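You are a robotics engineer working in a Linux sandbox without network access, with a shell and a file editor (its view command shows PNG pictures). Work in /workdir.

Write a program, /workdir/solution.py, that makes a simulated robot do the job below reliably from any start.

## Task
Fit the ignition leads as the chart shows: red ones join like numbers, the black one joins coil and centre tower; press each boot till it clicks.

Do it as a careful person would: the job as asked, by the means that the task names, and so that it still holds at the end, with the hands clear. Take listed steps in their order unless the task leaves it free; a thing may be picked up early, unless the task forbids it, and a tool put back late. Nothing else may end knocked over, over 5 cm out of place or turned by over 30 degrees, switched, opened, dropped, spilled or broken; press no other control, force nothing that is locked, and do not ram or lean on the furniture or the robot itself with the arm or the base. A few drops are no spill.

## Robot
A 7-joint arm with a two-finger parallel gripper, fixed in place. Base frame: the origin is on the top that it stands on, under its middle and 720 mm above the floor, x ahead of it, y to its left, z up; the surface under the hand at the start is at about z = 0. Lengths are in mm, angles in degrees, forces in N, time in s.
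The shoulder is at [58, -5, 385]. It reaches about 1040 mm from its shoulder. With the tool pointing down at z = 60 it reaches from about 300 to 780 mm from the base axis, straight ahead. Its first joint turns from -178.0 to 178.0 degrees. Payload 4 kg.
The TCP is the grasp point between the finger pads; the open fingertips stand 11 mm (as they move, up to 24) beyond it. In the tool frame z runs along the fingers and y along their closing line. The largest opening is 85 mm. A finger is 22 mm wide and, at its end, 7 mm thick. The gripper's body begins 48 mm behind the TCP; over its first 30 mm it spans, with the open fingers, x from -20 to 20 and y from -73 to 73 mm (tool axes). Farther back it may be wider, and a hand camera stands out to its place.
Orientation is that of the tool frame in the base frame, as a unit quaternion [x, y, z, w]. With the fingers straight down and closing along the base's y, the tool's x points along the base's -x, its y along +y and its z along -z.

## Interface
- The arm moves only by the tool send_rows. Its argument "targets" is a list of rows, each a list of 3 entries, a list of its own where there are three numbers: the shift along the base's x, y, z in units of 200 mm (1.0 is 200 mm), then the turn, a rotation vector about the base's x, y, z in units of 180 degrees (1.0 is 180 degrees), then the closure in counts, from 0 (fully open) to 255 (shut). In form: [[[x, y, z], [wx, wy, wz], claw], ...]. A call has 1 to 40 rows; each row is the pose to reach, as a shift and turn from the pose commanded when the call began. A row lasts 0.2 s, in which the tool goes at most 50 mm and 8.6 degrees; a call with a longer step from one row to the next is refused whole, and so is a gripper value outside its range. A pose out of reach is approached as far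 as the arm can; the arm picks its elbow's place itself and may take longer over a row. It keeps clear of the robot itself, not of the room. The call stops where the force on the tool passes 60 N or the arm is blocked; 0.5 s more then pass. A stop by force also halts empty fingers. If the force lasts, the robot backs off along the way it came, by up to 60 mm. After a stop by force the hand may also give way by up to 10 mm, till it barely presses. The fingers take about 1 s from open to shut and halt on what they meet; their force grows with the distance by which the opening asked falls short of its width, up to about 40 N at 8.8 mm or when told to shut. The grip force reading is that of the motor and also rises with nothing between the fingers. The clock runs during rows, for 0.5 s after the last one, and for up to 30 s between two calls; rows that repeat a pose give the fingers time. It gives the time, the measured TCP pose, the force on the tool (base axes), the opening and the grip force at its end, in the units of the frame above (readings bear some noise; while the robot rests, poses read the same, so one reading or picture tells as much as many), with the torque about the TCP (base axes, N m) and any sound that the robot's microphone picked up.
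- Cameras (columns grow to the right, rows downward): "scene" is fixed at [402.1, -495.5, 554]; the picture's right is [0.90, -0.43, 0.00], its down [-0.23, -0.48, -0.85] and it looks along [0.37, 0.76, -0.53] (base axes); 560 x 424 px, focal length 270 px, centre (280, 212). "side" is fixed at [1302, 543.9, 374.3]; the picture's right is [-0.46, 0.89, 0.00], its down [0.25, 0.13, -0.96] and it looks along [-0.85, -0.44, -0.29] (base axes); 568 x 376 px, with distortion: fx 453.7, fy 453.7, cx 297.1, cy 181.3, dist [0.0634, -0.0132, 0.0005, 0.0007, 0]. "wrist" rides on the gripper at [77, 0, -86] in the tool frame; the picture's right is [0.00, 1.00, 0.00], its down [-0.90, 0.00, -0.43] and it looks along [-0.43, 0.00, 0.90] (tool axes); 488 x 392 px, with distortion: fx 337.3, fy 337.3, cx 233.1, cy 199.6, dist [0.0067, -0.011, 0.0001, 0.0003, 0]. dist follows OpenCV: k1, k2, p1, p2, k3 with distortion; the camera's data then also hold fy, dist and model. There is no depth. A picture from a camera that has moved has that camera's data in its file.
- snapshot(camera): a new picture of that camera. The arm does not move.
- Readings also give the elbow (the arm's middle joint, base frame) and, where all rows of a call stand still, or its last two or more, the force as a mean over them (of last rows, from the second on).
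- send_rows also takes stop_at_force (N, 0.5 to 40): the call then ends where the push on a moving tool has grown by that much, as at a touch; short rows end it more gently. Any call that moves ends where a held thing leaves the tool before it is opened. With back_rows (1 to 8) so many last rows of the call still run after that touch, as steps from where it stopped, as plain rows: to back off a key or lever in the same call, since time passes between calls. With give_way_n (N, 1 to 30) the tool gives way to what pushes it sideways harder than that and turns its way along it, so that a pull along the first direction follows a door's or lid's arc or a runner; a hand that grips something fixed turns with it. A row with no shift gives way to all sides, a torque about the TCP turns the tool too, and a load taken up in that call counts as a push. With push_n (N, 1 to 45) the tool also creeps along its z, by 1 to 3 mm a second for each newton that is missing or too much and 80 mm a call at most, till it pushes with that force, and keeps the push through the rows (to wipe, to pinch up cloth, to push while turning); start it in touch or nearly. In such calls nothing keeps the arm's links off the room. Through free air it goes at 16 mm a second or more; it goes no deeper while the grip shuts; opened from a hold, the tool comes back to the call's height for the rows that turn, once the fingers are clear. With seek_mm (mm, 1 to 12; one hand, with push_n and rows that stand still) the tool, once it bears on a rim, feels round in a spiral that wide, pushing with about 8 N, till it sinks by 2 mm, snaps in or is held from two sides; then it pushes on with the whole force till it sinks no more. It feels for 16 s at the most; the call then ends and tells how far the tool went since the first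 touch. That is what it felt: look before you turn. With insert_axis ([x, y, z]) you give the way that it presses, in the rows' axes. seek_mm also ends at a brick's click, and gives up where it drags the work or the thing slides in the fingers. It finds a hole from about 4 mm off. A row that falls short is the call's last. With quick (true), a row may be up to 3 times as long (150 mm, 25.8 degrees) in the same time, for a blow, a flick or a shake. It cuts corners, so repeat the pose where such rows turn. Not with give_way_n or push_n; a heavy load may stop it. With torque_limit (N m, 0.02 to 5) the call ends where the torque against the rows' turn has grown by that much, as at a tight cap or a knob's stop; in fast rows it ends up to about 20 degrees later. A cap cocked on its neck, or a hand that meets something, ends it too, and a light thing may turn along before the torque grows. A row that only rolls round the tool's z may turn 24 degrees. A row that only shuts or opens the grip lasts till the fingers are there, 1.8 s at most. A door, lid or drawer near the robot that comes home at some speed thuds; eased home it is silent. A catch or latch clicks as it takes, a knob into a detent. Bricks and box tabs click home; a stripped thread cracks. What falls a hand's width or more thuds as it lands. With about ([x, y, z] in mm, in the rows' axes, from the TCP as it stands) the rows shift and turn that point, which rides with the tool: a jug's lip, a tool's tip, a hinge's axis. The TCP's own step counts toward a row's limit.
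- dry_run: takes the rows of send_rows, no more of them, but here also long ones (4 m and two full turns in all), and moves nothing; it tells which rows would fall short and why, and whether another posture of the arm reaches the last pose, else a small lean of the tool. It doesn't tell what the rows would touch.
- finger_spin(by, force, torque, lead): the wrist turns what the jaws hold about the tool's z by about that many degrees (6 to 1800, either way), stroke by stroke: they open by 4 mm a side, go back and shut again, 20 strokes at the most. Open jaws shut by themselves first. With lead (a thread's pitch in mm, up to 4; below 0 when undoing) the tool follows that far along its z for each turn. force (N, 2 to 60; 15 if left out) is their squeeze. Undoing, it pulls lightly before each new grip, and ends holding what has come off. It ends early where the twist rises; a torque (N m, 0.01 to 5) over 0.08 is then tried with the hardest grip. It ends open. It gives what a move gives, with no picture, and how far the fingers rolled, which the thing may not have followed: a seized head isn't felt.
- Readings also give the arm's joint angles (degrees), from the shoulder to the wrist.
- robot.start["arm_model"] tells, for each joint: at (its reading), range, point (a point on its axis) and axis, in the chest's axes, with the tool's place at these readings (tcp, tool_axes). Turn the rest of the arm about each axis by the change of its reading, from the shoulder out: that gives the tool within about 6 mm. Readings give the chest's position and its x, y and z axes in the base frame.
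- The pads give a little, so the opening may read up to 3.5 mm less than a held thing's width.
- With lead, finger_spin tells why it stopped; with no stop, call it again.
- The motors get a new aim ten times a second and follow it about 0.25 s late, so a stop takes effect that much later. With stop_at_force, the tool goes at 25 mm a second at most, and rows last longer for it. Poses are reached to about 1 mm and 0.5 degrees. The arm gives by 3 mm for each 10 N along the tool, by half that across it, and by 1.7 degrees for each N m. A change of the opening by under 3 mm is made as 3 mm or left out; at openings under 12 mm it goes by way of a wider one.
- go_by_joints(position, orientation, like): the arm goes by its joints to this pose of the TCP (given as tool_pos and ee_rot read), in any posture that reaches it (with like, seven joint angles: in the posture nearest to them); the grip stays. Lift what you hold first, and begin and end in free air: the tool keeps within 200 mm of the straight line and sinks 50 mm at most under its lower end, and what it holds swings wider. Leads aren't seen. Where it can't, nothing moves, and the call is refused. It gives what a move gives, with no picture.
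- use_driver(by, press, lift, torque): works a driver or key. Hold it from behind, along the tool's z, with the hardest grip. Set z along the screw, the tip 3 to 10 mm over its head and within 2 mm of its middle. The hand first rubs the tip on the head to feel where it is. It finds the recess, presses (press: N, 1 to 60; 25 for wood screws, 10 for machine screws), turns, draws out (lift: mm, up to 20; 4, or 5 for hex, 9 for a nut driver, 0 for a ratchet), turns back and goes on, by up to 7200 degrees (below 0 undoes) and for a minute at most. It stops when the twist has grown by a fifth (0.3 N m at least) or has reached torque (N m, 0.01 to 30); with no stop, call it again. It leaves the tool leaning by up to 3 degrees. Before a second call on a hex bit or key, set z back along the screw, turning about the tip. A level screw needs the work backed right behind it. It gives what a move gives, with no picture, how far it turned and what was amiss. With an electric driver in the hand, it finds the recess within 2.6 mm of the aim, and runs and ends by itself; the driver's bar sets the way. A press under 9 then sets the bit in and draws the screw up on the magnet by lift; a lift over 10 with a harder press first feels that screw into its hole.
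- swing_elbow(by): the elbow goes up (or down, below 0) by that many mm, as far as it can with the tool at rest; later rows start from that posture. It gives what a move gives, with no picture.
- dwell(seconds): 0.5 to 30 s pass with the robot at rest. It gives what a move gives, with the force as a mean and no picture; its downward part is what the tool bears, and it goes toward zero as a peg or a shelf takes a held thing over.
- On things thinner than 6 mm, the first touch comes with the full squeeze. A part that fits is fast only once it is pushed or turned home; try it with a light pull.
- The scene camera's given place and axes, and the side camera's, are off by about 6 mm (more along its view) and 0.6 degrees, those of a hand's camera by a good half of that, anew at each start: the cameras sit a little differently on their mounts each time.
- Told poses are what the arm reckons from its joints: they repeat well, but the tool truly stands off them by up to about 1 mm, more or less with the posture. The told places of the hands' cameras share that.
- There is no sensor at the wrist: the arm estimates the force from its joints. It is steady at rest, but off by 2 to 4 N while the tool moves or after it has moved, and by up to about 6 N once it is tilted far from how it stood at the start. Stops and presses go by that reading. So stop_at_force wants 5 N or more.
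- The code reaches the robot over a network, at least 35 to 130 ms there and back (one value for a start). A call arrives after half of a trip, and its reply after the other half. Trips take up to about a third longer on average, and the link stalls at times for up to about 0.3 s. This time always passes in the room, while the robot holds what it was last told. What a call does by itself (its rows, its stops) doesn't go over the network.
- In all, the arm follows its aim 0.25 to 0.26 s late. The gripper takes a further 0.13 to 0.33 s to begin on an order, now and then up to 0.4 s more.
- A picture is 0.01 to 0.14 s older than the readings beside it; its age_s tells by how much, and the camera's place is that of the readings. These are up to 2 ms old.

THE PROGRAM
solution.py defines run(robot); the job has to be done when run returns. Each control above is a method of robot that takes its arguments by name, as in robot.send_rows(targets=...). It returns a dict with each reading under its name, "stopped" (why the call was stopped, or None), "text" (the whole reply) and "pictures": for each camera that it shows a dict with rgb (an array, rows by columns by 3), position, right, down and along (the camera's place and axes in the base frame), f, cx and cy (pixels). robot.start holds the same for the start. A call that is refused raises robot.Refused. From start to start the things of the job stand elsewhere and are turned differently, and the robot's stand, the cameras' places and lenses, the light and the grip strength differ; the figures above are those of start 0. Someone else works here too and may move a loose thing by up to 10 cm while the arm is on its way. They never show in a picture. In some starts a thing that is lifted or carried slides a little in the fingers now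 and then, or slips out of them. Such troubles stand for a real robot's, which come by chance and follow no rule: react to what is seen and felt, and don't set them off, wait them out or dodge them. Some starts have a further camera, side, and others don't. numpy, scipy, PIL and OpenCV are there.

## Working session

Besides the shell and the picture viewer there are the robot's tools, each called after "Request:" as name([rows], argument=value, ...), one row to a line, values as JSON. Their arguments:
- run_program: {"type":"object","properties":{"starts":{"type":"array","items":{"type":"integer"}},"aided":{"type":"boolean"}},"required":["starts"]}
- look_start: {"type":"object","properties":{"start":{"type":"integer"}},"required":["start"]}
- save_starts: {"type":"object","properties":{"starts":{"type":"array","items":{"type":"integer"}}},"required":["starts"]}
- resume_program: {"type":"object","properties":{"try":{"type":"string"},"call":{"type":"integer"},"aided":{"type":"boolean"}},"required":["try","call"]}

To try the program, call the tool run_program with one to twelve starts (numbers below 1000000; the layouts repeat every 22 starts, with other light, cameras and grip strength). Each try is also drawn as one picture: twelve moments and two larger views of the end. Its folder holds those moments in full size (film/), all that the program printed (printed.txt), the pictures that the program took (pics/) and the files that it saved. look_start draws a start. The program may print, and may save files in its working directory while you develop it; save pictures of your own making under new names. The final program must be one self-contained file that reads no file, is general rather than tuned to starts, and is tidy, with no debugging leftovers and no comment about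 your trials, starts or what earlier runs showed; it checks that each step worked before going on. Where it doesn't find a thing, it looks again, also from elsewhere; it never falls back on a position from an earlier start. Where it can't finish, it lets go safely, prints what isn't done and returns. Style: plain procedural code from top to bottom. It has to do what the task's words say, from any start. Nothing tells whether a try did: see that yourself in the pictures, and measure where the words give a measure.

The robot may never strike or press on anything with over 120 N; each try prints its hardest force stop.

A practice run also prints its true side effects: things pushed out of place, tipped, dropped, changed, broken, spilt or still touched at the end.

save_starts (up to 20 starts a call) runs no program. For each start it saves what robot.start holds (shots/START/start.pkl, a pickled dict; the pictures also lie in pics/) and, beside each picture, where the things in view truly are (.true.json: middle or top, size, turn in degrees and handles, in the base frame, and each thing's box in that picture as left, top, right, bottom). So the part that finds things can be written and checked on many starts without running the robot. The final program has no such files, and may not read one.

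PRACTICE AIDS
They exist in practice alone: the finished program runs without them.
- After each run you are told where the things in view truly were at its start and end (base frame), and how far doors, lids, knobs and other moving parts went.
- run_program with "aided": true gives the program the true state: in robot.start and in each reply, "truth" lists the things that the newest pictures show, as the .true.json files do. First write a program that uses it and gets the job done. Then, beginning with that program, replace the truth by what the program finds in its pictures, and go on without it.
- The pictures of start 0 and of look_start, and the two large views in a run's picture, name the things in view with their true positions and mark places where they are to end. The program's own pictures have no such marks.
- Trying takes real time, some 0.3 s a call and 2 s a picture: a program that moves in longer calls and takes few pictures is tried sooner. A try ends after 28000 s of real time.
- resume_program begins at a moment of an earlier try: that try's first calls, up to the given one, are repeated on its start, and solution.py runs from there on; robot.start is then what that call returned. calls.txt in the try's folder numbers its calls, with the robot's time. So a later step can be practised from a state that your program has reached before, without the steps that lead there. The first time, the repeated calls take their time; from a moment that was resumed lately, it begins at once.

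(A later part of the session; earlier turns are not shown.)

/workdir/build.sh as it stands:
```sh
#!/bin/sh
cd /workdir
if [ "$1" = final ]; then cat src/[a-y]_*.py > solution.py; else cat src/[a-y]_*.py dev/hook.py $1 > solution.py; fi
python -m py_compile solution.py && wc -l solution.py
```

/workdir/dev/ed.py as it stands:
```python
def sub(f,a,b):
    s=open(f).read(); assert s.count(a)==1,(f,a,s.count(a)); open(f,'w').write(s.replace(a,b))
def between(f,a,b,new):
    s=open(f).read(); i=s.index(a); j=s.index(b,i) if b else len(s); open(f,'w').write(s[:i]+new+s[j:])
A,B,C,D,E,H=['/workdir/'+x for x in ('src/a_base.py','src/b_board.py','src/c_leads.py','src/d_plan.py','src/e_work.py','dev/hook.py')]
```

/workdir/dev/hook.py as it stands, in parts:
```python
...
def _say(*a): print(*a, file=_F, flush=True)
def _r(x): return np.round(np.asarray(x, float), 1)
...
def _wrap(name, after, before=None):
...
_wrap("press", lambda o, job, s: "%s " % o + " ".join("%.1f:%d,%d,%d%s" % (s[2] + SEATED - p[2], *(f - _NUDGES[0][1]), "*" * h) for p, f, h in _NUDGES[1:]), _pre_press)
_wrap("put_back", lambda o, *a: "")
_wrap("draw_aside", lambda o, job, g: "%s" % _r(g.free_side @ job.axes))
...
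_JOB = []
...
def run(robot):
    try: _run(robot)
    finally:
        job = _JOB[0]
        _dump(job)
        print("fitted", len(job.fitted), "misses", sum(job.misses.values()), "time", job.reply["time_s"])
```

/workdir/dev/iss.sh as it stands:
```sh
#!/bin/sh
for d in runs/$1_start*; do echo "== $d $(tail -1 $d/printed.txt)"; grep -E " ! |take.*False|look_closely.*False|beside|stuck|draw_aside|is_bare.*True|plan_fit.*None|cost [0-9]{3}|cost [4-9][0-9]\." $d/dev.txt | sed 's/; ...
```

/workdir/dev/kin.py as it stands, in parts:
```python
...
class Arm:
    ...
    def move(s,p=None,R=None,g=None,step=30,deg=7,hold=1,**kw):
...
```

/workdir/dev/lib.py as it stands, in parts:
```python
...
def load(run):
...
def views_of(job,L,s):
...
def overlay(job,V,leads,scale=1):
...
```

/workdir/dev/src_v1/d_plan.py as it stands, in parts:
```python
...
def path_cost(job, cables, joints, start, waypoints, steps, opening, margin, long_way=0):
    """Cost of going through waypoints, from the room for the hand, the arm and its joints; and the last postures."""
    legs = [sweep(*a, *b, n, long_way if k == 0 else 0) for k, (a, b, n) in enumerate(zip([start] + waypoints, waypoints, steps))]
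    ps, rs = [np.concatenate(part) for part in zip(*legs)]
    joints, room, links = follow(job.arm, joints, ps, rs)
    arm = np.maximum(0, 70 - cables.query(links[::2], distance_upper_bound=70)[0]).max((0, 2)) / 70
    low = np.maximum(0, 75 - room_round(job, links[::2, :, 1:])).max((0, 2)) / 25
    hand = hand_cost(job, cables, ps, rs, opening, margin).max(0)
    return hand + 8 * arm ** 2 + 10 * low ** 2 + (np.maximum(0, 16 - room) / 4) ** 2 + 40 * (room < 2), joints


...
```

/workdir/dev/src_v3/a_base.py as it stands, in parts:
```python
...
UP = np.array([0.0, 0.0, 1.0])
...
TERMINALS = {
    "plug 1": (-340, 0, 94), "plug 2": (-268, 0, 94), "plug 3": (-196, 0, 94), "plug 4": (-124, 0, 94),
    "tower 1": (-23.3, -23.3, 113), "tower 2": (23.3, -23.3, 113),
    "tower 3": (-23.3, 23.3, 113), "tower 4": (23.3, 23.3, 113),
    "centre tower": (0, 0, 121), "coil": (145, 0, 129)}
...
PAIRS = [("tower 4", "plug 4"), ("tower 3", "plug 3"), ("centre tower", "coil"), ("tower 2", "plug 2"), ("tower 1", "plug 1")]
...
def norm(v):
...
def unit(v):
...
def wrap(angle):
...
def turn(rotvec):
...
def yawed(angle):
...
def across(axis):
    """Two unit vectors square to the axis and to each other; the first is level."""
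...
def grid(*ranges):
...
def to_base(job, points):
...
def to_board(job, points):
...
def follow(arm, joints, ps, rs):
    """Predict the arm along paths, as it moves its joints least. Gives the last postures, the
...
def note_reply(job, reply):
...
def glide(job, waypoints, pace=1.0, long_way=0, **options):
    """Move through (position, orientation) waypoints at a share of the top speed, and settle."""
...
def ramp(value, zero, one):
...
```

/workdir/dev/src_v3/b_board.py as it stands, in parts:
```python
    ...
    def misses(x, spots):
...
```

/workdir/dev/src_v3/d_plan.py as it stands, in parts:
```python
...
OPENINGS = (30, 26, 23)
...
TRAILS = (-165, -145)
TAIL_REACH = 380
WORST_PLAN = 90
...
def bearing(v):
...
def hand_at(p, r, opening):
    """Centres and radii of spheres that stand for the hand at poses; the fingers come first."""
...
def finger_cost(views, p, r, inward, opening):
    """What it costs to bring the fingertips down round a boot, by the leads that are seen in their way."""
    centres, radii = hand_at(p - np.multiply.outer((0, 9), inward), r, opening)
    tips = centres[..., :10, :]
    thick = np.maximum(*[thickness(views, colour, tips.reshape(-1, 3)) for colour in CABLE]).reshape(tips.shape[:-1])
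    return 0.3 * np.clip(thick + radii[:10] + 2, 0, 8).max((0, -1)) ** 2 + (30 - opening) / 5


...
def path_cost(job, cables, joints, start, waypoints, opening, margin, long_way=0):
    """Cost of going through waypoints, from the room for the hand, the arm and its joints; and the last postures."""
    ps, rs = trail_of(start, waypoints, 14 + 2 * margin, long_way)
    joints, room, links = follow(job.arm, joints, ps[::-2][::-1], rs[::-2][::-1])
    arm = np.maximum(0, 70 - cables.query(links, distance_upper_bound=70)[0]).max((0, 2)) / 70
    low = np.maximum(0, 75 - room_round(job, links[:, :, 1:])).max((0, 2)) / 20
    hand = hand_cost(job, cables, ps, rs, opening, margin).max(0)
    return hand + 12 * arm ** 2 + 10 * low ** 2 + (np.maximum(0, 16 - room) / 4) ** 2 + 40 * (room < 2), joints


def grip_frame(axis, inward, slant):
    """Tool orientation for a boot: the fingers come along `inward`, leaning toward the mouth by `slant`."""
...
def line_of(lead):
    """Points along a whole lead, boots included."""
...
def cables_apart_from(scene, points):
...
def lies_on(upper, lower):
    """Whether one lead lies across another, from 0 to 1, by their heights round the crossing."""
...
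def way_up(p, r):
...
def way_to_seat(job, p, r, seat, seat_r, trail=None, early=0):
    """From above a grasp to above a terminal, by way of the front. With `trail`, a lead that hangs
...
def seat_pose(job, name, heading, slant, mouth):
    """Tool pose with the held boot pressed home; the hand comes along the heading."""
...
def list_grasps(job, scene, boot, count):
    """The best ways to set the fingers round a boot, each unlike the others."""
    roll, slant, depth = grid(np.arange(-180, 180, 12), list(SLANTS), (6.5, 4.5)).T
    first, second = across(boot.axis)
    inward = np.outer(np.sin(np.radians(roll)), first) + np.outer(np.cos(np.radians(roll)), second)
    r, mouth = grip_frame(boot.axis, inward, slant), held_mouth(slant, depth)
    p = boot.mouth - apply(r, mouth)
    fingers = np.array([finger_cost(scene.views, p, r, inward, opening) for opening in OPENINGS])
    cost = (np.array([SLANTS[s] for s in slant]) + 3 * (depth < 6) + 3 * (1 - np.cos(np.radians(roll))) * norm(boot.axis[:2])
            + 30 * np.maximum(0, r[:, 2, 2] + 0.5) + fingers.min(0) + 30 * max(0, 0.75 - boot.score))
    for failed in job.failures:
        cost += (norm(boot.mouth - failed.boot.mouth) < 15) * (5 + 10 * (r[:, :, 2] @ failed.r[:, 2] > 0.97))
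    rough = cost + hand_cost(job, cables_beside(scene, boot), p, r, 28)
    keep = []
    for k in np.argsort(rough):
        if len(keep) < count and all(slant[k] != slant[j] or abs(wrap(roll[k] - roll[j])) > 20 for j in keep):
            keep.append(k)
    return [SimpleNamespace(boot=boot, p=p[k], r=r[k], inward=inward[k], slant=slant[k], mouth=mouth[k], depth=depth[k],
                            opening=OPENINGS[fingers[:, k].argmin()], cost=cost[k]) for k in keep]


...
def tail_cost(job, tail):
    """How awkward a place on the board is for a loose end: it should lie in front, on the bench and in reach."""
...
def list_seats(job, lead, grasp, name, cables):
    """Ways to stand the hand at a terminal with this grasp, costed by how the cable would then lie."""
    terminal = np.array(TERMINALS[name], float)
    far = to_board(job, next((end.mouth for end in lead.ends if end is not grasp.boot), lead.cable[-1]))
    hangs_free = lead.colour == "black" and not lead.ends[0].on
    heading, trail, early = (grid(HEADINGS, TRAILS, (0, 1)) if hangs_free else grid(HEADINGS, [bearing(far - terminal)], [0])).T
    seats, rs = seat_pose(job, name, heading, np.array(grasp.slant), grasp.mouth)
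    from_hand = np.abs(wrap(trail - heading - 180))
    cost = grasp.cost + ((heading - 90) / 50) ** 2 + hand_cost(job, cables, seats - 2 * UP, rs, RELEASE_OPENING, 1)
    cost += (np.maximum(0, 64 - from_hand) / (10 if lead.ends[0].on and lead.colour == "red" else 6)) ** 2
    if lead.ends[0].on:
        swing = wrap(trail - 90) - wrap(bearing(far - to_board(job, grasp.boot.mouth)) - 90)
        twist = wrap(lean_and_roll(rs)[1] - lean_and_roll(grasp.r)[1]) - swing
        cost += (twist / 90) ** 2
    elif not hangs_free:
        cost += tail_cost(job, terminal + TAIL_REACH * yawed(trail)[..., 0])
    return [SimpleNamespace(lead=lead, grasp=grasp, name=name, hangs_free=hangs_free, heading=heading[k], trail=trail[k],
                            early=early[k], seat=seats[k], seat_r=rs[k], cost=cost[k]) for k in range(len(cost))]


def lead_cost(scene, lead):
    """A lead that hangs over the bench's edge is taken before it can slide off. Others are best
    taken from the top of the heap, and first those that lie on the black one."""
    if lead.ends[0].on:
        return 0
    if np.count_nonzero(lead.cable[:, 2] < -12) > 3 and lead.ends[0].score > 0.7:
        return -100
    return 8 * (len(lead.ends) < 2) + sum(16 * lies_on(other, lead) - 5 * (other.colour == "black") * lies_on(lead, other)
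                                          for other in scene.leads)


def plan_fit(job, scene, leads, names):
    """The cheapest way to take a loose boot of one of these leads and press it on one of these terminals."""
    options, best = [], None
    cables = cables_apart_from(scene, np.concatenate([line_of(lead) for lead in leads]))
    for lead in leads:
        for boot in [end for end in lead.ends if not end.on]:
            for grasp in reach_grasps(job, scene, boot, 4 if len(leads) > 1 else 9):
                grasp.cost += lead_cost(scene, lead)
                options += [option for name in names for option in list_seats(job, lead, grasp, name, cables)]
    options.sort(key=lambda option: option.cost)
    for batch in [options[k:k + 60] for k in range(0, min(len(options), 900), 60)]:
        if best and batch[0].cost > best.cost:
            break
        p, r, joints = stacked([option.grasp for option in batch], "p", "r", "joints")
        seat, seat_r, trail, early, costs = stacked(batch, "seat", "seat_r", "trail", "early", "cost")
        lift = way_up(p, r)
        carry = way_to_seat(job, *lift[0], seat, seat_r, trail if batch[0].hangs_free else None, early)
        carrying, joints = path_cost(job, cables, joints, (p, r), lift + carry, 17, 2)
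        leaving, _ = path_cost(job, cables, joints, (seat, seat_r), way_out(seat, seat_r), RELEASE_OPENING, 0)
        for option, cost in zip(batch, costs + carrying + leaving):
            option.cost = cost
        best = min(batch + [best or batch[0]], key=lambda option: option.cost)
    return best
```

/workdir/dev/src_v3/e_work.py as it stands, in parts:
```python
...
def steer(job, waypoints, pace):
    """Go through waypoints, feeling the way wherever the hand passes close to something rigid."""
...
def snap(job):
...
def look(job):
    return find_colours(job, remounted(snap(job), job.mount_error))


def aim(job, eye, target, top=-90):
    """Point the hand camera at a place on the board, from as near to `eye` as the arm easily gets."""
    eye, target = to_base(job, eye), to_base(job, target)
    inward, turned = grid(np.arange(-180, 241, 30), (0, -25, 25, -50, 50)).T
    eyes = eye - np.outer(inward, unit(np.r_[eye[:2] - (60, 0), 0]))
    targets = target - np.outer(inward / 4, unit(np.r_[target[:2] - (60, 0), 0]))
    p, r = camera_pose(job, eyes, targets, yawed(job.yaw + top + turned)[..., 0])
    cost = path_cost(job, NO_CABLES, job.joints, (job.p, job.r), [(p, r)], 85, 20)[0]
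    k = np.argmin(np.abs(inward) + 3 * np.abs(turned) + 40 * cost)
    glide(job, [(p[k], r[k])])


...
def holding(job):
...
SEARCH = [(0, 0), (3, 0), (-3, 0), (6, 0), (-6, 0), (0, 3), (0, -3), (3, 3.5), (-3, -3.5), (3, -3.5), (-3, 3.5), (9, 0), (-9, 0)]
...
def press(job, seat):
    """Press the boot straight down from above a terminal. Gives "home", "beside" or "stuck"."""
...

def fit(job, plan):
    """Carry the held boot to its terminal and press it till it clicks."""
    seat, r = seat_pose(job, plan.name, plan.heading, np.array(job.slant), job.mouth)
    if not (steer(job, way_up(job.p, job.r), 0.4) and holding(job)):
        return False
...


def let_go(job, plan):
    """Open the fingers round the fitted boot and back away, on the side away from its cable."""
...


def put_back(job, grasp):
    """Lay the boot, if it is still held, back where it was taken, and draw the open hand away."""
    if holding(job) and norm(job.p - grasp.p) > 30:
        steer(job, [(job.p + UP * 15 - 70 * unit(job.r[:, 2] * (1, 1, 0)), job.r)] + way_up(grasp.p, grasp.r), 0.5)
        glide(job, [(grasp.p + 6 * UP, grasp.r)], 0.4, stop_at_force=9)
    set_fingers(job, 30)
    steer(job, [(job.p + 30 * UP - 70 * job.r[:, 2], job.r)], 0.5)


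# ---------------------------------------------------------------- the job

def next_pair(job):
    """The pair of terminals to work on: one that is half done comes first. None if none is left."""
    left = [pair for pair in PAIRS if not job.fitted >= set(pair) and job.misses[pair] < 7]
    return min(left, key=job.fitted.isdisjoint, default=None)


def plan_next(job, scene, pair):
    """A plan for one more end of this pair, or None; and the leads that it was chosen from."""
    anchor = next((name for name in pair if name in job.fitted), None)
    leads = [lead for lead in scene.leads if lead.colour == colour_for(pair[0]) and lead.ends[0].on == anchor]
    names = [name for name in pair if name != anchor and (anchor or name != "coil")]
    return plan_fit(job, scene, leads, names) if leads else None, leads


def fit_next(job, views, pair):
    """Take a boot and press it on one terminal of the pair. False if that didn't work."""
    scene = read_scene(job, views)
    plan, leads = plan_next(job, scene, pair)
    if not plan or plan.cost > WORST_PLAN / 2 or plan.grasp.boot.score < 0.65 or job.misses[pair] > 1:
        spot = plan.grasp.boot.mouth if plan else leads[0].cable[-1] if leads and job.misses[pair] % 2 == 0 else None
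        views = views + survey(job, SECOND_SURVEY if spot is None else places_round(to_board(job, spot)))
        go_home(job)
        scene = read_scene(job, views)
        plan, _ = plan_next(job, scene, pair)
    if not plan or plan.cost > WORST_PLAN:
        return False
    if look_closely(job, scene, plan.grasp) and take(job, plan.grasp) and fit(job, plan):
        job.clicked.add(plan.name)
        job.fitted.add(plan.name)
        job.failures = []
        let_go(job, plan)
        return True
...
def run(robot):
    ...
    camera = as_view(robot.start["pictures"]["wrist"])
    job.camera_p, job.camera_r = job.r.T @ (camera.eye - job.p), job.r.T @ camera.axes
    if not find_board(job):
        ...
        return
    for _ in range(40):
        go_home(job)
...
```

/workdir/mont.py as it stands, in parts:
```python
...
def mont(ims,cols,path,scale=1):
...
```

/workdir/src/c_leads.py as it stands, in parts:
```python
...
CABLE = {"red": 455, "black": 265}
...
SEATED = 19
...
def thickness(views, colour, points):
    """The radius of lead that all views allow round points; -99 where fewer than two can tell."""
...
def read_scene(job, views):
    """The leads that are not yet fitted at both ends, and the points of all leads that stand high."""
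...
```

View /workdir/m.png

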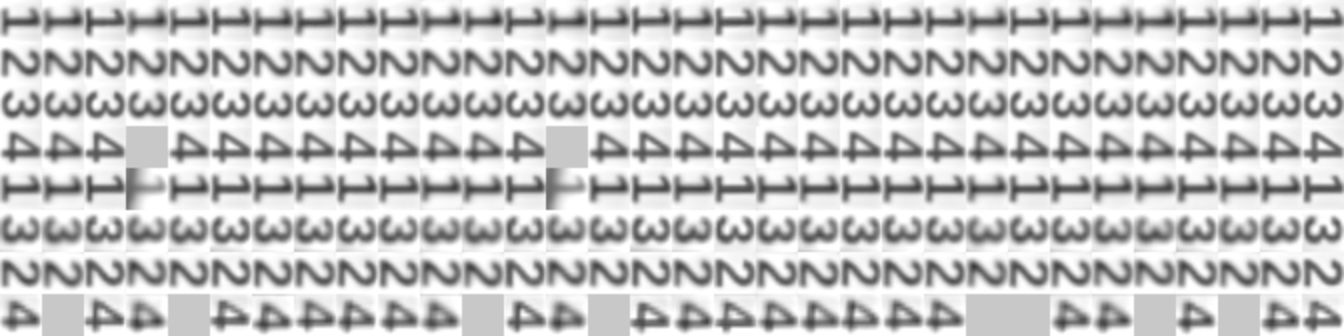

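```bash
cd /workdir && export OMP_NUM_THREADS=1 OPENBLAS_NUM_THREADS=1 && python - <<'E'
exec(open('dev/ed.py').read())
# finer arm emulation
sub(D,"joints, room, links = follow(job.arm, joints, ps[::-2][::-1], rs[::-2][::-1])","joints, room, links = follow(job.arm, joints, ps, rs)")
# cables that would be caught between finger and boot
sub(D,'''    tips = centres[..., :10, :]
    thick = np.maximum(*[thickness(views, colour, tips.reshape(-1, 3)) for colour in CABLE]).reshape(tips.shape[:-1])
    return 0.3 * np.clip(thick + radii[:10] + 2, 0, 8).max((0, -1)) ** 2 + (30 - opening) / 5
''','''    tips = np.stack([centres, hand_at(p - np.multiply.outer((0, 9), inward), r, 20)[0]])[..., :10, :]
    thick = np.maximum(*[thickness(views, colour, tips.reshape(-1, 3)) for colour in CABLE]).reshape(tips.shape[:-1])
    in_way, caught = np.clip(thick[0] + radii[:10] + 2, 0, 8), np.clip(thick[1] + 3, 0, 6)
    return 0.3 * np.maximum(in_way, caught).max((0, -1)) ** 2 + (30 - opening) / 5
''')
sub(D,'''"""What it costs to bring the fingertips down round a boot, by the leads that are seen in their way."""''','''"""What it costs to bring the fingertips down round a boot and close them, by the leads seen in their way."""''')
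sub(D,'''    cost += (np.maximum(0, 64 - from_hand) / (10 if lead.ends[0].on and lead.colour == "red" else 6)) ** 2
''','''    wanted = 64 if len(lead.ends) == 2 else 90
    cost += (np.maximum(0, wanted - from_hand) / (10 if lead.ends[0].on and lead.colour == "red" else 6)) ** 2
''')
between(D,"def lead_cost","def plan_fit",'''def lead_cost(scene, lead):
    """A lead that hangs over the bench's edge is taken before it can slide off. Others are best
    taken from the top of the heap, and first those that crowd the black one."""
    if lead.ends[0].on:
        return 0
    if np.count_nonzero(lead.cable[:, 2] < -12) > 3 and lead.ends[0].score > 0.7:
        return -100
    cost = 8 * (len(lead.ends) < 2) + 16 * sum(lies_on(other, lead) for other in scene.leads)
    for other in scene.leads:
        if other.colour == "black" and other is not lead:
            gaps = [norm(line_of(lead) - end.mouth + 25 * end.axis).min() for end in other.ends]
            cost -= 5 * lies_on(lead, other) + 7 * ramp(np.array(gaps), 40, 20).sum()
    return cost


''')
open(D,'a').write('''

def plan_swing(job, scene, lead):
    """How to take a half fitted lead by its cable, and swing its free end up, round and down in front."""
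    terminal, pivot = np.array(TERMINALS[lead.ends[0].on]), lead.ends[0].mouth + 80 * UP
    goals = np.array([TRAILS[1]]) if lead.colour == "black" else np.arange(-170, 0, 5.0)
    tails = terminal + TAIL_REACH * yawed(goals)[..., 0]
    lying = cKDTree(np.concatenate([line_of(other) for other in scene.leads if other is not lead] + [[(0, 0, 9999)]])[:, :2])
    goal = goals[np.argmin(tail_cost(job, tails) + np.maximum(0, 5 - lying.query(to_base(job, tails)[:, :2])[0] / 10))]
    swing = wrap(goal + 90) - wrap(bearing(lead.cable[-1] - pivot) - job.yaw + 90)
    hinge = unit(np.cross(lead.cable[-1] - pivot, UP))
    moves = [yawed(share * swing) @ turn(np.radians(rise) * hinge)
             for rise, share in [(20, 0)] + [(40, share) for share in np.linspace(0, 1, 6)] + [(20, 1), (3, 1)]]

    share, roll, slant, sign = grid((0.5, 0.6, 0.7), np.arange(-75, 76, 25), (-25, 0, 25), (-1, 1)).T
    k = np.int32(share * len(lead.cable))
    axis = unit(lead.cable[k + 2] - lead.cable[k - 2]) * sign[:, None]
    first, second = across(axis)
    r = grip_frame(axis, np.sin(np.radians(roll))[:, None] * first + np.cos(np.radians(roll))[:, None] * second, slant)
    p = lead.cable[k] - 8 * r[..., 2]
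    way = [(p - 130 * r[..., 2], r), (p, r)] + [(pivot + (p - pivot) @ move.T, move @ r) for move in moves]
    way.append((way[-1][0] - 110 * way[-1][1][..., 2], way[-1][1]))
    cost = path_cost(job, cables_apart_from(scene, line_of(lead)), job.joints, (job.p, job.r), way, 45, 4)[0]
    cost += 20 * np.abs(share - 0.65) + (roll / 50) ** 2 + (slant / 25) ** 2 + 30 * np.maximum(0, r[:, 2, 2] + 0.4)
    best = cost.argmin()
    return SimpleNamespace(way=[(p[best], r[best]) for p, r in way], cost=cost[best], swing=swing)
''')
between(E,"def fit(job","def let_go",'''def carry(job, grasp, waypoints, pace):
    """Take the held boot through waypoints, and note the way back. False if it is stopped or lost."""
    for waypoint in waypoints:
        grasp.way_back.insert(0, (job.p, job.r))
        if not (steer(job, [waypoint], pace) and holding(job)):
            return False
    return True


def fit(job, plan):
    """Carry the held boot to its terminal and press it till it clicks."""
    seat, r = seat_pose(job, plan.name, plan.heading, np.array(job.slant), job.mouth)
    if not carry(job, plan.grasp, way_up(job.p, job.r), 0.4):
        return False
    if not carry(job, plan.grasp, way_to_seat(job, job.p, job.r, seat, r, plan.trail if plan.hangs_free else None, plan.early), 0.6):
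        return False
    ahead = yawed(job.yaw + plan.heading)
    for along, aside in SEARCH:
        if press(job, seat + ahead @ (along, aside, 0)) == "home":
            return True
        glide(job, [(np.r_[job.at[:2], seat[2] + SEATED + 8], r)], 0.2)
        if not holding(job):
            break
    return False


''')
between(E,"def put_back","# ---------------------------------------------------------------- the job",'''def put_back(job, grasp):
    """Lay the boot, if it is still held, back where it was taken, and draw the open hand away."""
    if holding(job) and grasp.way_back:
        for waypoint in grasp.way_back[:-1]:
            steer(job, [waypoint], 0.5)
        glide(job, [(grasp.p + 6 * UP, grasp.r)], 0.4, stop_at_force=9)
    set_fingers(job, 30)
    steer(job, [(job.p + 30 * UP - 70 * job.r[:, 2], job.r)], 0.5)


def fetch_tail(job, scene, lead):
    """Bring the free end of a half fitted lead to the front by its cable, never pulling hard."""
    plan = plan_swing(job, scene, lead)
    if plan.cost > WORST_PLAN:
        return
    job.opening = 45
    if glide(job, plan.way[:1]) and steer(job, plan.way[1:2], 0.4):
        set_fingers(job, 0)
        if 5 < job.reply["width"] < 12:
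            for waypoint in plan.way[2:-1]:
                if not glide(job, [waypoint], 0.5, stop_at_force=12):
                    break
    set_fingers(job, 45)
    steer(job, [(job.p - 110 * job.r[:, 2], job.r)], 0.5)


''')
sub(D,"opening=OPENINGS[fingers[:, k].argmin()], cost=cost[k]) for k in keep]","opening=OPENINGS[fingers[:, k].argmin()], cost=cost[k], way_back=[]) for k in keep]")
sub(E,'''        plan, _ = plan_next(job, scene, pair)
    if not plan or plan.cost > WORST_PLAN:
        return False
''','''        plan, leads = plan_next(job, scene, pair)
    if not plan or plan.cost > WORST_PLAN or job.misses[pair] % 5 == 4:
        if leads and leads[0].ends[0].on and job.misses[pair]:
            fetch_tail(job, scene, leads[0])
        return False
''')
sub(E,"job.misses[pair] < 7]","job.misses[pair] < 9]")
sub(E,'''        job.failures = []
        let_go''','''        job.failures, job.misses[pair] = [], 0
        let_go''')
sub(H,'''_wrap("put_back"''','''_wrap("plan_swing", lambda o, job, sc, lead: "cost %.1f swing %.0f grip %s z %s end %s tail %s" % (o.cost, o.swing, to_board(job, o.way[1][0]).round(), _r(o.way[1][1][:, 2] @ job.axes), to_board(job, o.way[-2][0]).round(), to_board(job, lead.cable[-1]).round()))
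_sf = set_fingers
def set_fingers(job, opening):
    was = job.opening; _sf(job, opening)
    if was == 45 and opening == 0: _say("%6.1f   cable grip w %.1f [pic %d]" % (job.reply["time_s"], job.reply["width"], len(_LOG))); snap(job)
_MISS = [0]
def _missed(o, *a):
    _MISS[0] += not o
_wrap("fit_next", _missed)
_wrap("fetch_tail", lambda o, *a: "")
_wrap("put_back"''')
sub(H,'sum(job.misses.values())','_MISS[0]')
E
cat > dev/t20.py <<'E'
from lib import *
for run,ks in eval(sys.argv[1]):
    job,L,S=load(run); print(run); SS=[x for x in S if x['kind']=='scene']; job.misses=dict.fromkeys(PAIRS,0)
    for k in ks:
        V=views_of(job,L,SS[k]); sc=read_scene(job,V); t=time.process_time()
        for lead in sc.leads:
            if lead.ends[0].on:
                o=plan_swing(job,sc,lead)
                print(k,lead.ends[0].on,"%.1fs cost %.1f swing %.0f grip %s z %s end %s tail %s" % (time.process_time()-t,o.cost, o.swing, to_board(job, o.way[1][0]).round(), (o.way[1][1][:, 2] @ job.axes).round(1), to_board(job, o.way[-2][0]).round(), to_board(job, lead.cable[-1]).round()))
        mont(overlay(job,V,sc.leads),4,'/workdir/m.png',.85)
E
cd dev; python t10.py "[('016_start1',[4]),('016_start20',[0]),('017_start18',[0,2]),('017_start21',[0,10]),('016_start2',[6])]"; python t20.py "[('017_start0',[1,5]),('016_start20',[2,6,8,4])]"
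```

```text
016_start1
  4 0.7s centre tower mouth [-126. -101.    8.] slant 25 roll 0 depth 6.5 open 30 head 120 trail -165 e1 long 0 grasp 14.0 cost 20.3
016_start20
  0 0.8s tower 4 mouth [ 291. -143.    8.] slant 55 roll -12 depth 4.5 open 30 head 140 trail -107 e0 long 0 grasp -75.5 cost 13.6
017_start18
  0 0.8s plug 4 mouth [-345. -263.    8.] slant 45 roll 0 depth 6.5 open 30 head 80 trail -37 e0 long 0 grasp 0.0 cost 0.4
  2 0.7s plug 3 mouth [-387. -158.    8.] slant 45 roll 0 depth 6.5 open 30 head 100 trail -14 e0 long 0 grasp -7.6 cost 0.4
017_start21
  0 0.9s plug 4 mouth [-303.  -94.    8.] slant 45 roll -0 depth 6.5 open 30 head 80 trail -34 e0 long 0 grasp 2.7 cost 3.1
  10 0.6s plug 2 mouth [-304.  -84.    8.] slant 45 roll -0 depth 6.5 open 30 head 100 trail -17 e0 long 0 grasp 5.8 cost 7.4
016_start2
  6 0.5s plug 2 mouth [-287. -130.    8.] slant 45 roll 0 depth 6.5 open 30 head 100 trail -16 e0 long 0 grasp 5.5 cost 6.0
017_start0
1 plug 4 0.4s cost 11.7 swing -111 grip [ 60. -96. 171.] z [-0.2  0.1 -1. ] end [-280. -135.  182.] tail [ 154. -185.   42.]
5 centre tower 0.3s cost 10.1 swing 31 grip [-132.   -5.  201.] z [ 0.4  0.8 -0.5] end [-110.  -71.  208.] tail [-194.  -15.  154.]
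016_start20
2 tower 4 0.4s cost 2.0 swing 46 grip [-225.   36.  133.] z [ 0.1 -0.  -1. ] end [-159. -149.  147.] tail [-322.   61.   28.]
6 tower 4 0.3s cost 3.2 swing 46 grip [-195.   34.  161.] z [ 0.2 -0.  -1. ] end [-135. -127.  173.] tail [-326.   61.   38.]
8 tower 4 0.4s cost 2.1 swing 47 grip [-203.   34.  153.] z [ 0.2  0.  -1. ] end [-139. -135.  164.] tail [-342.   69.   23.]
4 tower 4 0.4s cost 2.7 swing 46 grip [-191.   34.  163.] z [ 0.2 -0.  -1. ] end [-135. -123.  174.] tail [-325.   58.   40.]
```

View /workdir/m.png

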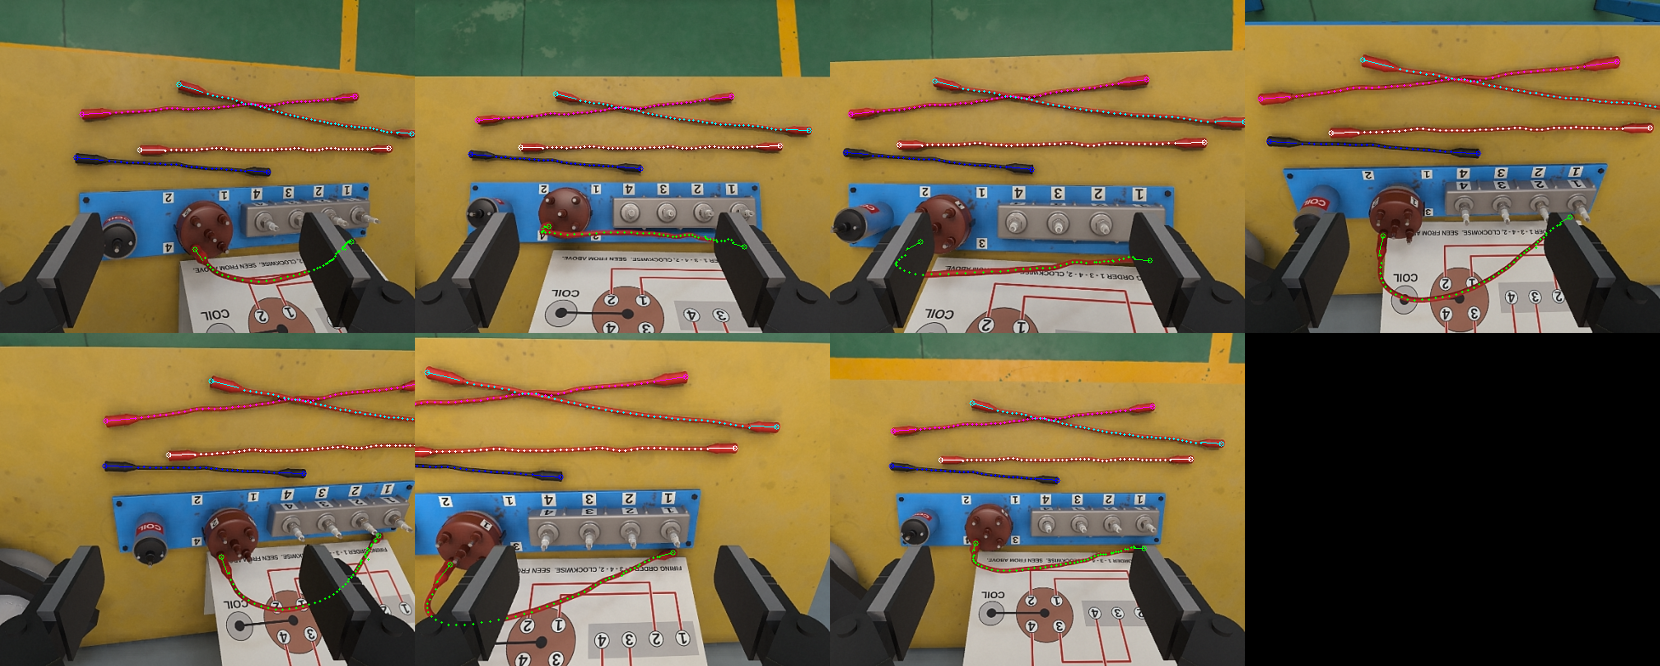

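```bash
cd /workdir && cat dev/x1.py && python - <<'E'
exec(open('dev/ed.py').read())
sub(D,'''    goals = np.array([TRAILS[1]]) if lead.colour == "black" else np.arange(-170, 0, 5.0)
''','''    goals = np.array([TRAILS[1]]) if lead.colour == "black" else np.arange(10, 60, 5.0) - (70 if terminal[0] < -100 else 180)
''')
E
sed -n 60,64p runs/016_start20/calls.txt
```

```text
def run(robot):
    job = SimpleNamespace(robot=robot, opening=0, fitted=set())
    note_reply(job, robot.start); job.p, job.r = job.at, job.at_r
    place_board(job, 470, 338.1, 44.99)
    mouth, slant = np.array([17.1, 0, 29.2]), np.array(25.2)
    def report(tag):
        T = [t for t in robot.snapshot(camera="scene")["truth"] if t["name"] == "black lead boot"]
        C = sorted([(norm(np.array(t["centre"]) - job.at), t["centre"], t["tilt"]) for t in T])
        if len(C) == 2:
            d = (np.array(C[1][1]) - C[0][1]) @ job.axes
            print("%-22s t %.0f bearing %.0f r %.0f dz %.0f tilt held %d" % (tag, job.reply["time_s"], bearing(d), norm(d[:2]), d[2], C[0][2]))
        else: print(tag, C)
    def pose(heading, trail=0, tilt=0):
        r = turn(np.radians(tilt) * np.cross(UP, yawed(job.yaw + trail)[:, 0])) @ grip_frame(-UP, yawed(job.yaw + heading)[:, 0], slant)
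        return to_base(job, (-60, -220, 260)) - r @ mouth, r
    def wait(s): note_reply(job, robot.dwell(seconds=s))
    def go(h, tr=0, ti=0, w=5):
        glide(job, [pose(h, tr, ti)], 0.5); report("h%d trail %d tilt %d" % (h, tr, ti)); wait(w); report("   waited")
    glide(job, way_up(job.p, job.r), 0.4); report("lifted")
    go(180, 180, 45); go(120, 180, 20); go(90, 180, 20); go(90, 180, 10); go(90, 180, 5); go(90, 180, 0, 15)
    go(90, 90, 20); go(90); go(60); go(30)
    go(30, -60, 20); go(30, -60, 10); go(30, -60, 5); go(30)
    go(60, -20, 20); go(60, -60, 20, 15); go(60, -60, 10); go(60, -60, 5); go(60)
60 93.3 s send_rows
61 93.4 s snapshot
62 95.3 s send_rows
63 95.4 s snapshot
64 102.0 s send_rows
```

```bash
cd /workdir && cat > dev/mkres.py <<'E'
import sys,pickle,base64
J,S=pickle.load(open(f'/workdir/runs/{sys.argv[1]}/states.pkl','rb'))
keep={k:J[k] for k in ('arm','camera_p','camera_r','origin','axes','yaw','mount_error','grey')}
src=open('/workdir/src/e_work.py').read()
loop=src[src.index('    for _ in range(40):'):]
if len(sys.argv)>3: loop=loop.replace('range(40)','range(%s)'%sys.argv[3])
open('/workdir/dev/x2.py','w').write(f'''

import base64
def _run(robot):
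    job = SimpleNamespace(robot=robot, opening=85, clicked=set({sys.argv[2]}), fitted=set({sys.argv[2]}), failures=[], misses=dict.fromkeys(PAIRS, 0),
                          **_pk.loads(base64.b64decode({base64.b64encode(pickle.dumps(keep))!r})))
    _JOB.append(job)
    note_reply(job, robot.start); job.p, job.r = job.at, job.at_r
'''+loop)
E
python dev/mkres.py 016_start20 '["tower 4"]' && ./build.sh dev/x2.py
```

```text
1428 solution.py
```

Request:
resume_program(try="016_start20", call=63, aided=true)

```text
start 20: the program ran to its end; ended at 857 s after 477 calls; force stops 0; side effects: none; picture: runs/018_start20/film.png
truly, at the start (base frame, mm): red ignition lead middle [553.0, 20.0, -9.0]; red lead boot middle [739.0, -16.0, -137.0], turned -35.0 degrees; red lead boot middle [324.0, 94.0, 8.0], turned 66.0 degrees; red ignition lead middle [721.0, -224.0, 8.0]; red lead boot middle [885.0, -415.0, 8.0], turned -136.0 degrees; red lead boot middle [594.0, -11.0, 24.0], turned -146.0 degrees; red ignition lead middle [616.0, -99.0, 4.0]; red lead boot middle [811.0, -258.0, 8.0], turned -128.0 degrees; red lead boot middle [422.0, 62.0, 8.0], turned -130.0 degrees; red ignition lead middle [625.0, -227.0, 4.0]; red lead boot middle [804.0, -404.0, 8.0], turned -135.0 degrees; red lead boot middle [446.0, -49.0, 8.0], turned -135.0 degrees; black ignition lead middle [459.0, -104.0, 5.0]; black lead boot middle [560.0, -225.0, 8.0], turned -140.0 degrees; black lead boot middle [358.0, 16.0, 8.0], turned -140.0 degrees
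truly, at the end (base frame, mm): red ignition lead middle [437.0, -256.0, 238.0]; red lead boot middle [494.0, -290.0, 100.0], turned 43.0 degrees; red lead boot middle [373.0, -202.0, 119.0], turned -17.0 degrees; red ignition lead middle [502.0, -287.0, 221.0]; red lead boot middle [595.0, -392.0, 99.0], turned -13.0 degrees; red lead boot middle [406.0, -169.0, 119.0], turned 76.0 degrees; red ignition lead middle [477.0, -292.0, 236.0]; red lead boot middle [544.0, -341.0, 99.0], turned -102.0 degrees; red lead boot middle [406.0, -235.0, 120.0], turned -23.0 degrees; red ignition lead middle [542.0, -325.0, 215.0]; red lead boot middle [646.0, -443.0, 99.0], turned -83.0 degrees; red lead boot middle [439.0, -202.0, 119.0], turned -34.0 degrees; black ignition lead middle [356.0, -153.0, 210.0]; black lead boot middle [304.0, -100.0, 135.0], turned -18.0 degrees; black lead boot middle [405.0, -202.0, 127.0], turned 89.0 degrees
All five leads are fitted.
fitted 10 misses 4 time 856.9
```

```bash
cd /workdir && grep -vE "is_bare|^        red [-0-9]+  |above|        black" runs/018_start20/dev.txt | sed 's/; the commanded pose.*got//; s/the force on the tool changed by as much as was asked/FORCE/' | cut -c1-190 | head -34; dev/iss.sh 018 | tail -5
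```

```text
 106.8 read_scene [pic 3, cpu 4.0] scene 0 high 639
        red -100 tower 4 0.80 [23. 23. 94.] z-1.00
 106.8 plan_fit [pic 3, cpu 0.0] None
 123.4 read_scene [pic 6, cpu 5.1] scene 1 high 698
        red -349 tower 4 0.80 [23. 23. 94.] z-1.00 |  0.94 [-363.   73.    7.] z-0.57
 123.4 plan_fit [pic 6, cpu 0.3] plug 4 mouth [-363.   73.    7.] slant 45 roll 10 depth 4.5 open 30 head 90 trail 8 e0 long 0 grasp 350.6 cost 500.8
 137.8 read_scene [pic 10, cpu 3.7] scene 2 high 595
        red -100 tower 4 0.80 [23. 23. 94.] z-1.00
 137.8 plan_fit [pic 10, cpu 0.0] None
 151.8 read_scene [pic 13, cpu 4.6] scene 3 high 441
        red -194 tower 4 0.80 [23. 23. 94.] z-1.00 |  0.70 [-334.   61.   30.] z0.68
 151.8 plan_fit [pic 13, cpu 0.3] plug 4 mouth [-334.   61.   30.] slant 15 roll -33 depth 4.5 open 30 head 120 trail 8 e0 long 0 grasp 1456.2 cost 1923.5
 151.8 plan_swing [pic 13, cpu 0.4] cost 2.6 swing 47 grip [-204.   33.  153.] z [ 0.2  0.  -1. ] end [-139. -137.  165.] tail [-340.   69.   20.]
 164.3   cable grip w 5.4 [pic 14]
 193.6 fetch_tail [pic 14, cpu 0.4] 
 204.9 read_scene [pic 18, cpu 4.0] scene 4 high 699
        red -334 tower 4 0.80 [23. 23. 94.] z-1.00 |  0.80 [-254. -224.    7.] z-0.60
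 204.9 plan_fit [pic 18, cpu 0.2] plug 4 mouth [-254. -224.    7.] slant 45 roll 19 depth 6.5 open 30 head 120 trail 8 e0 long 0 grasp 1.0 cost 3.4
 219.2 read_scene [pic 21, cpu 5.1] scene 5 high 561
        red -337 tower 4 0.80 [23. 23. 94.] z-1.00 |  0.84 [-253. -224.    7.] z-0.59
 219.2 plan_fit [pic 21, cpu 0.2] plug 4 mouth [-253. -224.    7.] slant 45 roll 19 depth 6.5 open 30 head 90 trail 8 e0 long 0 grasp 0.2 cost 0.5
 235.9 look_closely [pic 24, cpu 0.4] True score 0.91 moved [-1.   0.  -0.4] open 30 err [-0.3  0.1  0.1] tilt 52 true 52
 240.8 take [pic 24, cpu 0.0] True w 18.0 miss [-0.1  0.3  0.2] held [ 9.4 -0.  33.4] 44.9
 257.9 press [pic 25, cpu 0.0] home 3.1:0,0,-1 7.4:0,-1,-1 9.3:0,0,4 12.7:0,0,3 14.1:-1,0,8 18.3:0,0,10*
 276.7 read_scene [pic 29, cpu 3.6] scene 6 high 922
 276.7 plan_fit [pic 29, cpu 0.7] plug 3 mouth [-450. -139.    8.] slant 35 roll 12 depth 4.5 open 30 head 100 trail -24 e0 long 0 grasp 7.3 cost 18.7
 290.6 look_closely [pic 31, cpu 0.3] True score 0.97 moved [-0.4  1.1  0. ] open 30 err [-0.8 -0.3  0.5] tilt 90 true 90
 296.3 take [pic 31, cpu 0.0] True w 17.7 miss [-0.3  0.1  0.2] held [10.5  0.  33.1] 34.6
 299.3   ! stopped in row 4: the held thing left the tool; the commanded pose is now the measured one ['heard: thud'] [-0.2  0.4 -1.2] [ -6.8  83.   53.7  37.9 -35.7  42.3 -14.2] [-420.9 -14
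 302.5 put_back [pic 31, cpu 0.0] 
 318.6 read_scene [pic 35, cpu 3.9] scene 7 high 893
 318.6 plan_fit [pic 35, cpu 0.8] plug 3 mouth [-351. -250.    8.] slant 35 roll 0 depth 6.5 open 30 head 100 trail -26 e0 long 0 grasp 12.1 cost 15.4
 337.0 look_closely [pic 38, cpu 0.4] True score 0.92 moved [-0.7  1.   0. ] open 30 err [-0.3 -0.1  0.5] tilt 90 true 90
 342.0 take [pic 38, cpu 0.0] True w 16.3 miss [-0.   0.1 -0.4] held [12.9 -0.  32. ] 35.0
 123.4 plan_fit [pic 6] plug 4 mouth [-363.   73.    7.] slant 45 roll 10 depth 4.5 open 30 head 90 trail 8 e0 long 0 grasp 350.6 cost 500.8
 137.8 plan_fit [pic 10] None
 151.8 plan_fit [pic 13] plug 4 mouth [-334.   61.   30.] slant 15 roll -33 depth 4.5 open 30 head 120 trail 8 e0 long 0 grasp 1456.2 cost 1923.5
 299.3   ! stopped in row 4: the held thing left the tool ['heard: thud'] [-0.2  0.4 -1.2] [ -6.8  83.   53.7  37.9 -35.7  42.3 -14.2] [-420.9 -143.4   93.2]
 407.0   ! stopped in row 4: the held thing left the tool [] [1.  2.1 1.5] [ -2.7  47.6   1.3 100.3  -8.1  49.8  88. ] [ 118.6 -176.1  108. ]
```

```bash
cd /workdir && sed -i 's/if 5 < job.reply\["width"\] < 12:/if 3 < job.reply["width"] < 12:/' src/e_work.py && ./build.sh
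```

```text
1405 solution.py
```

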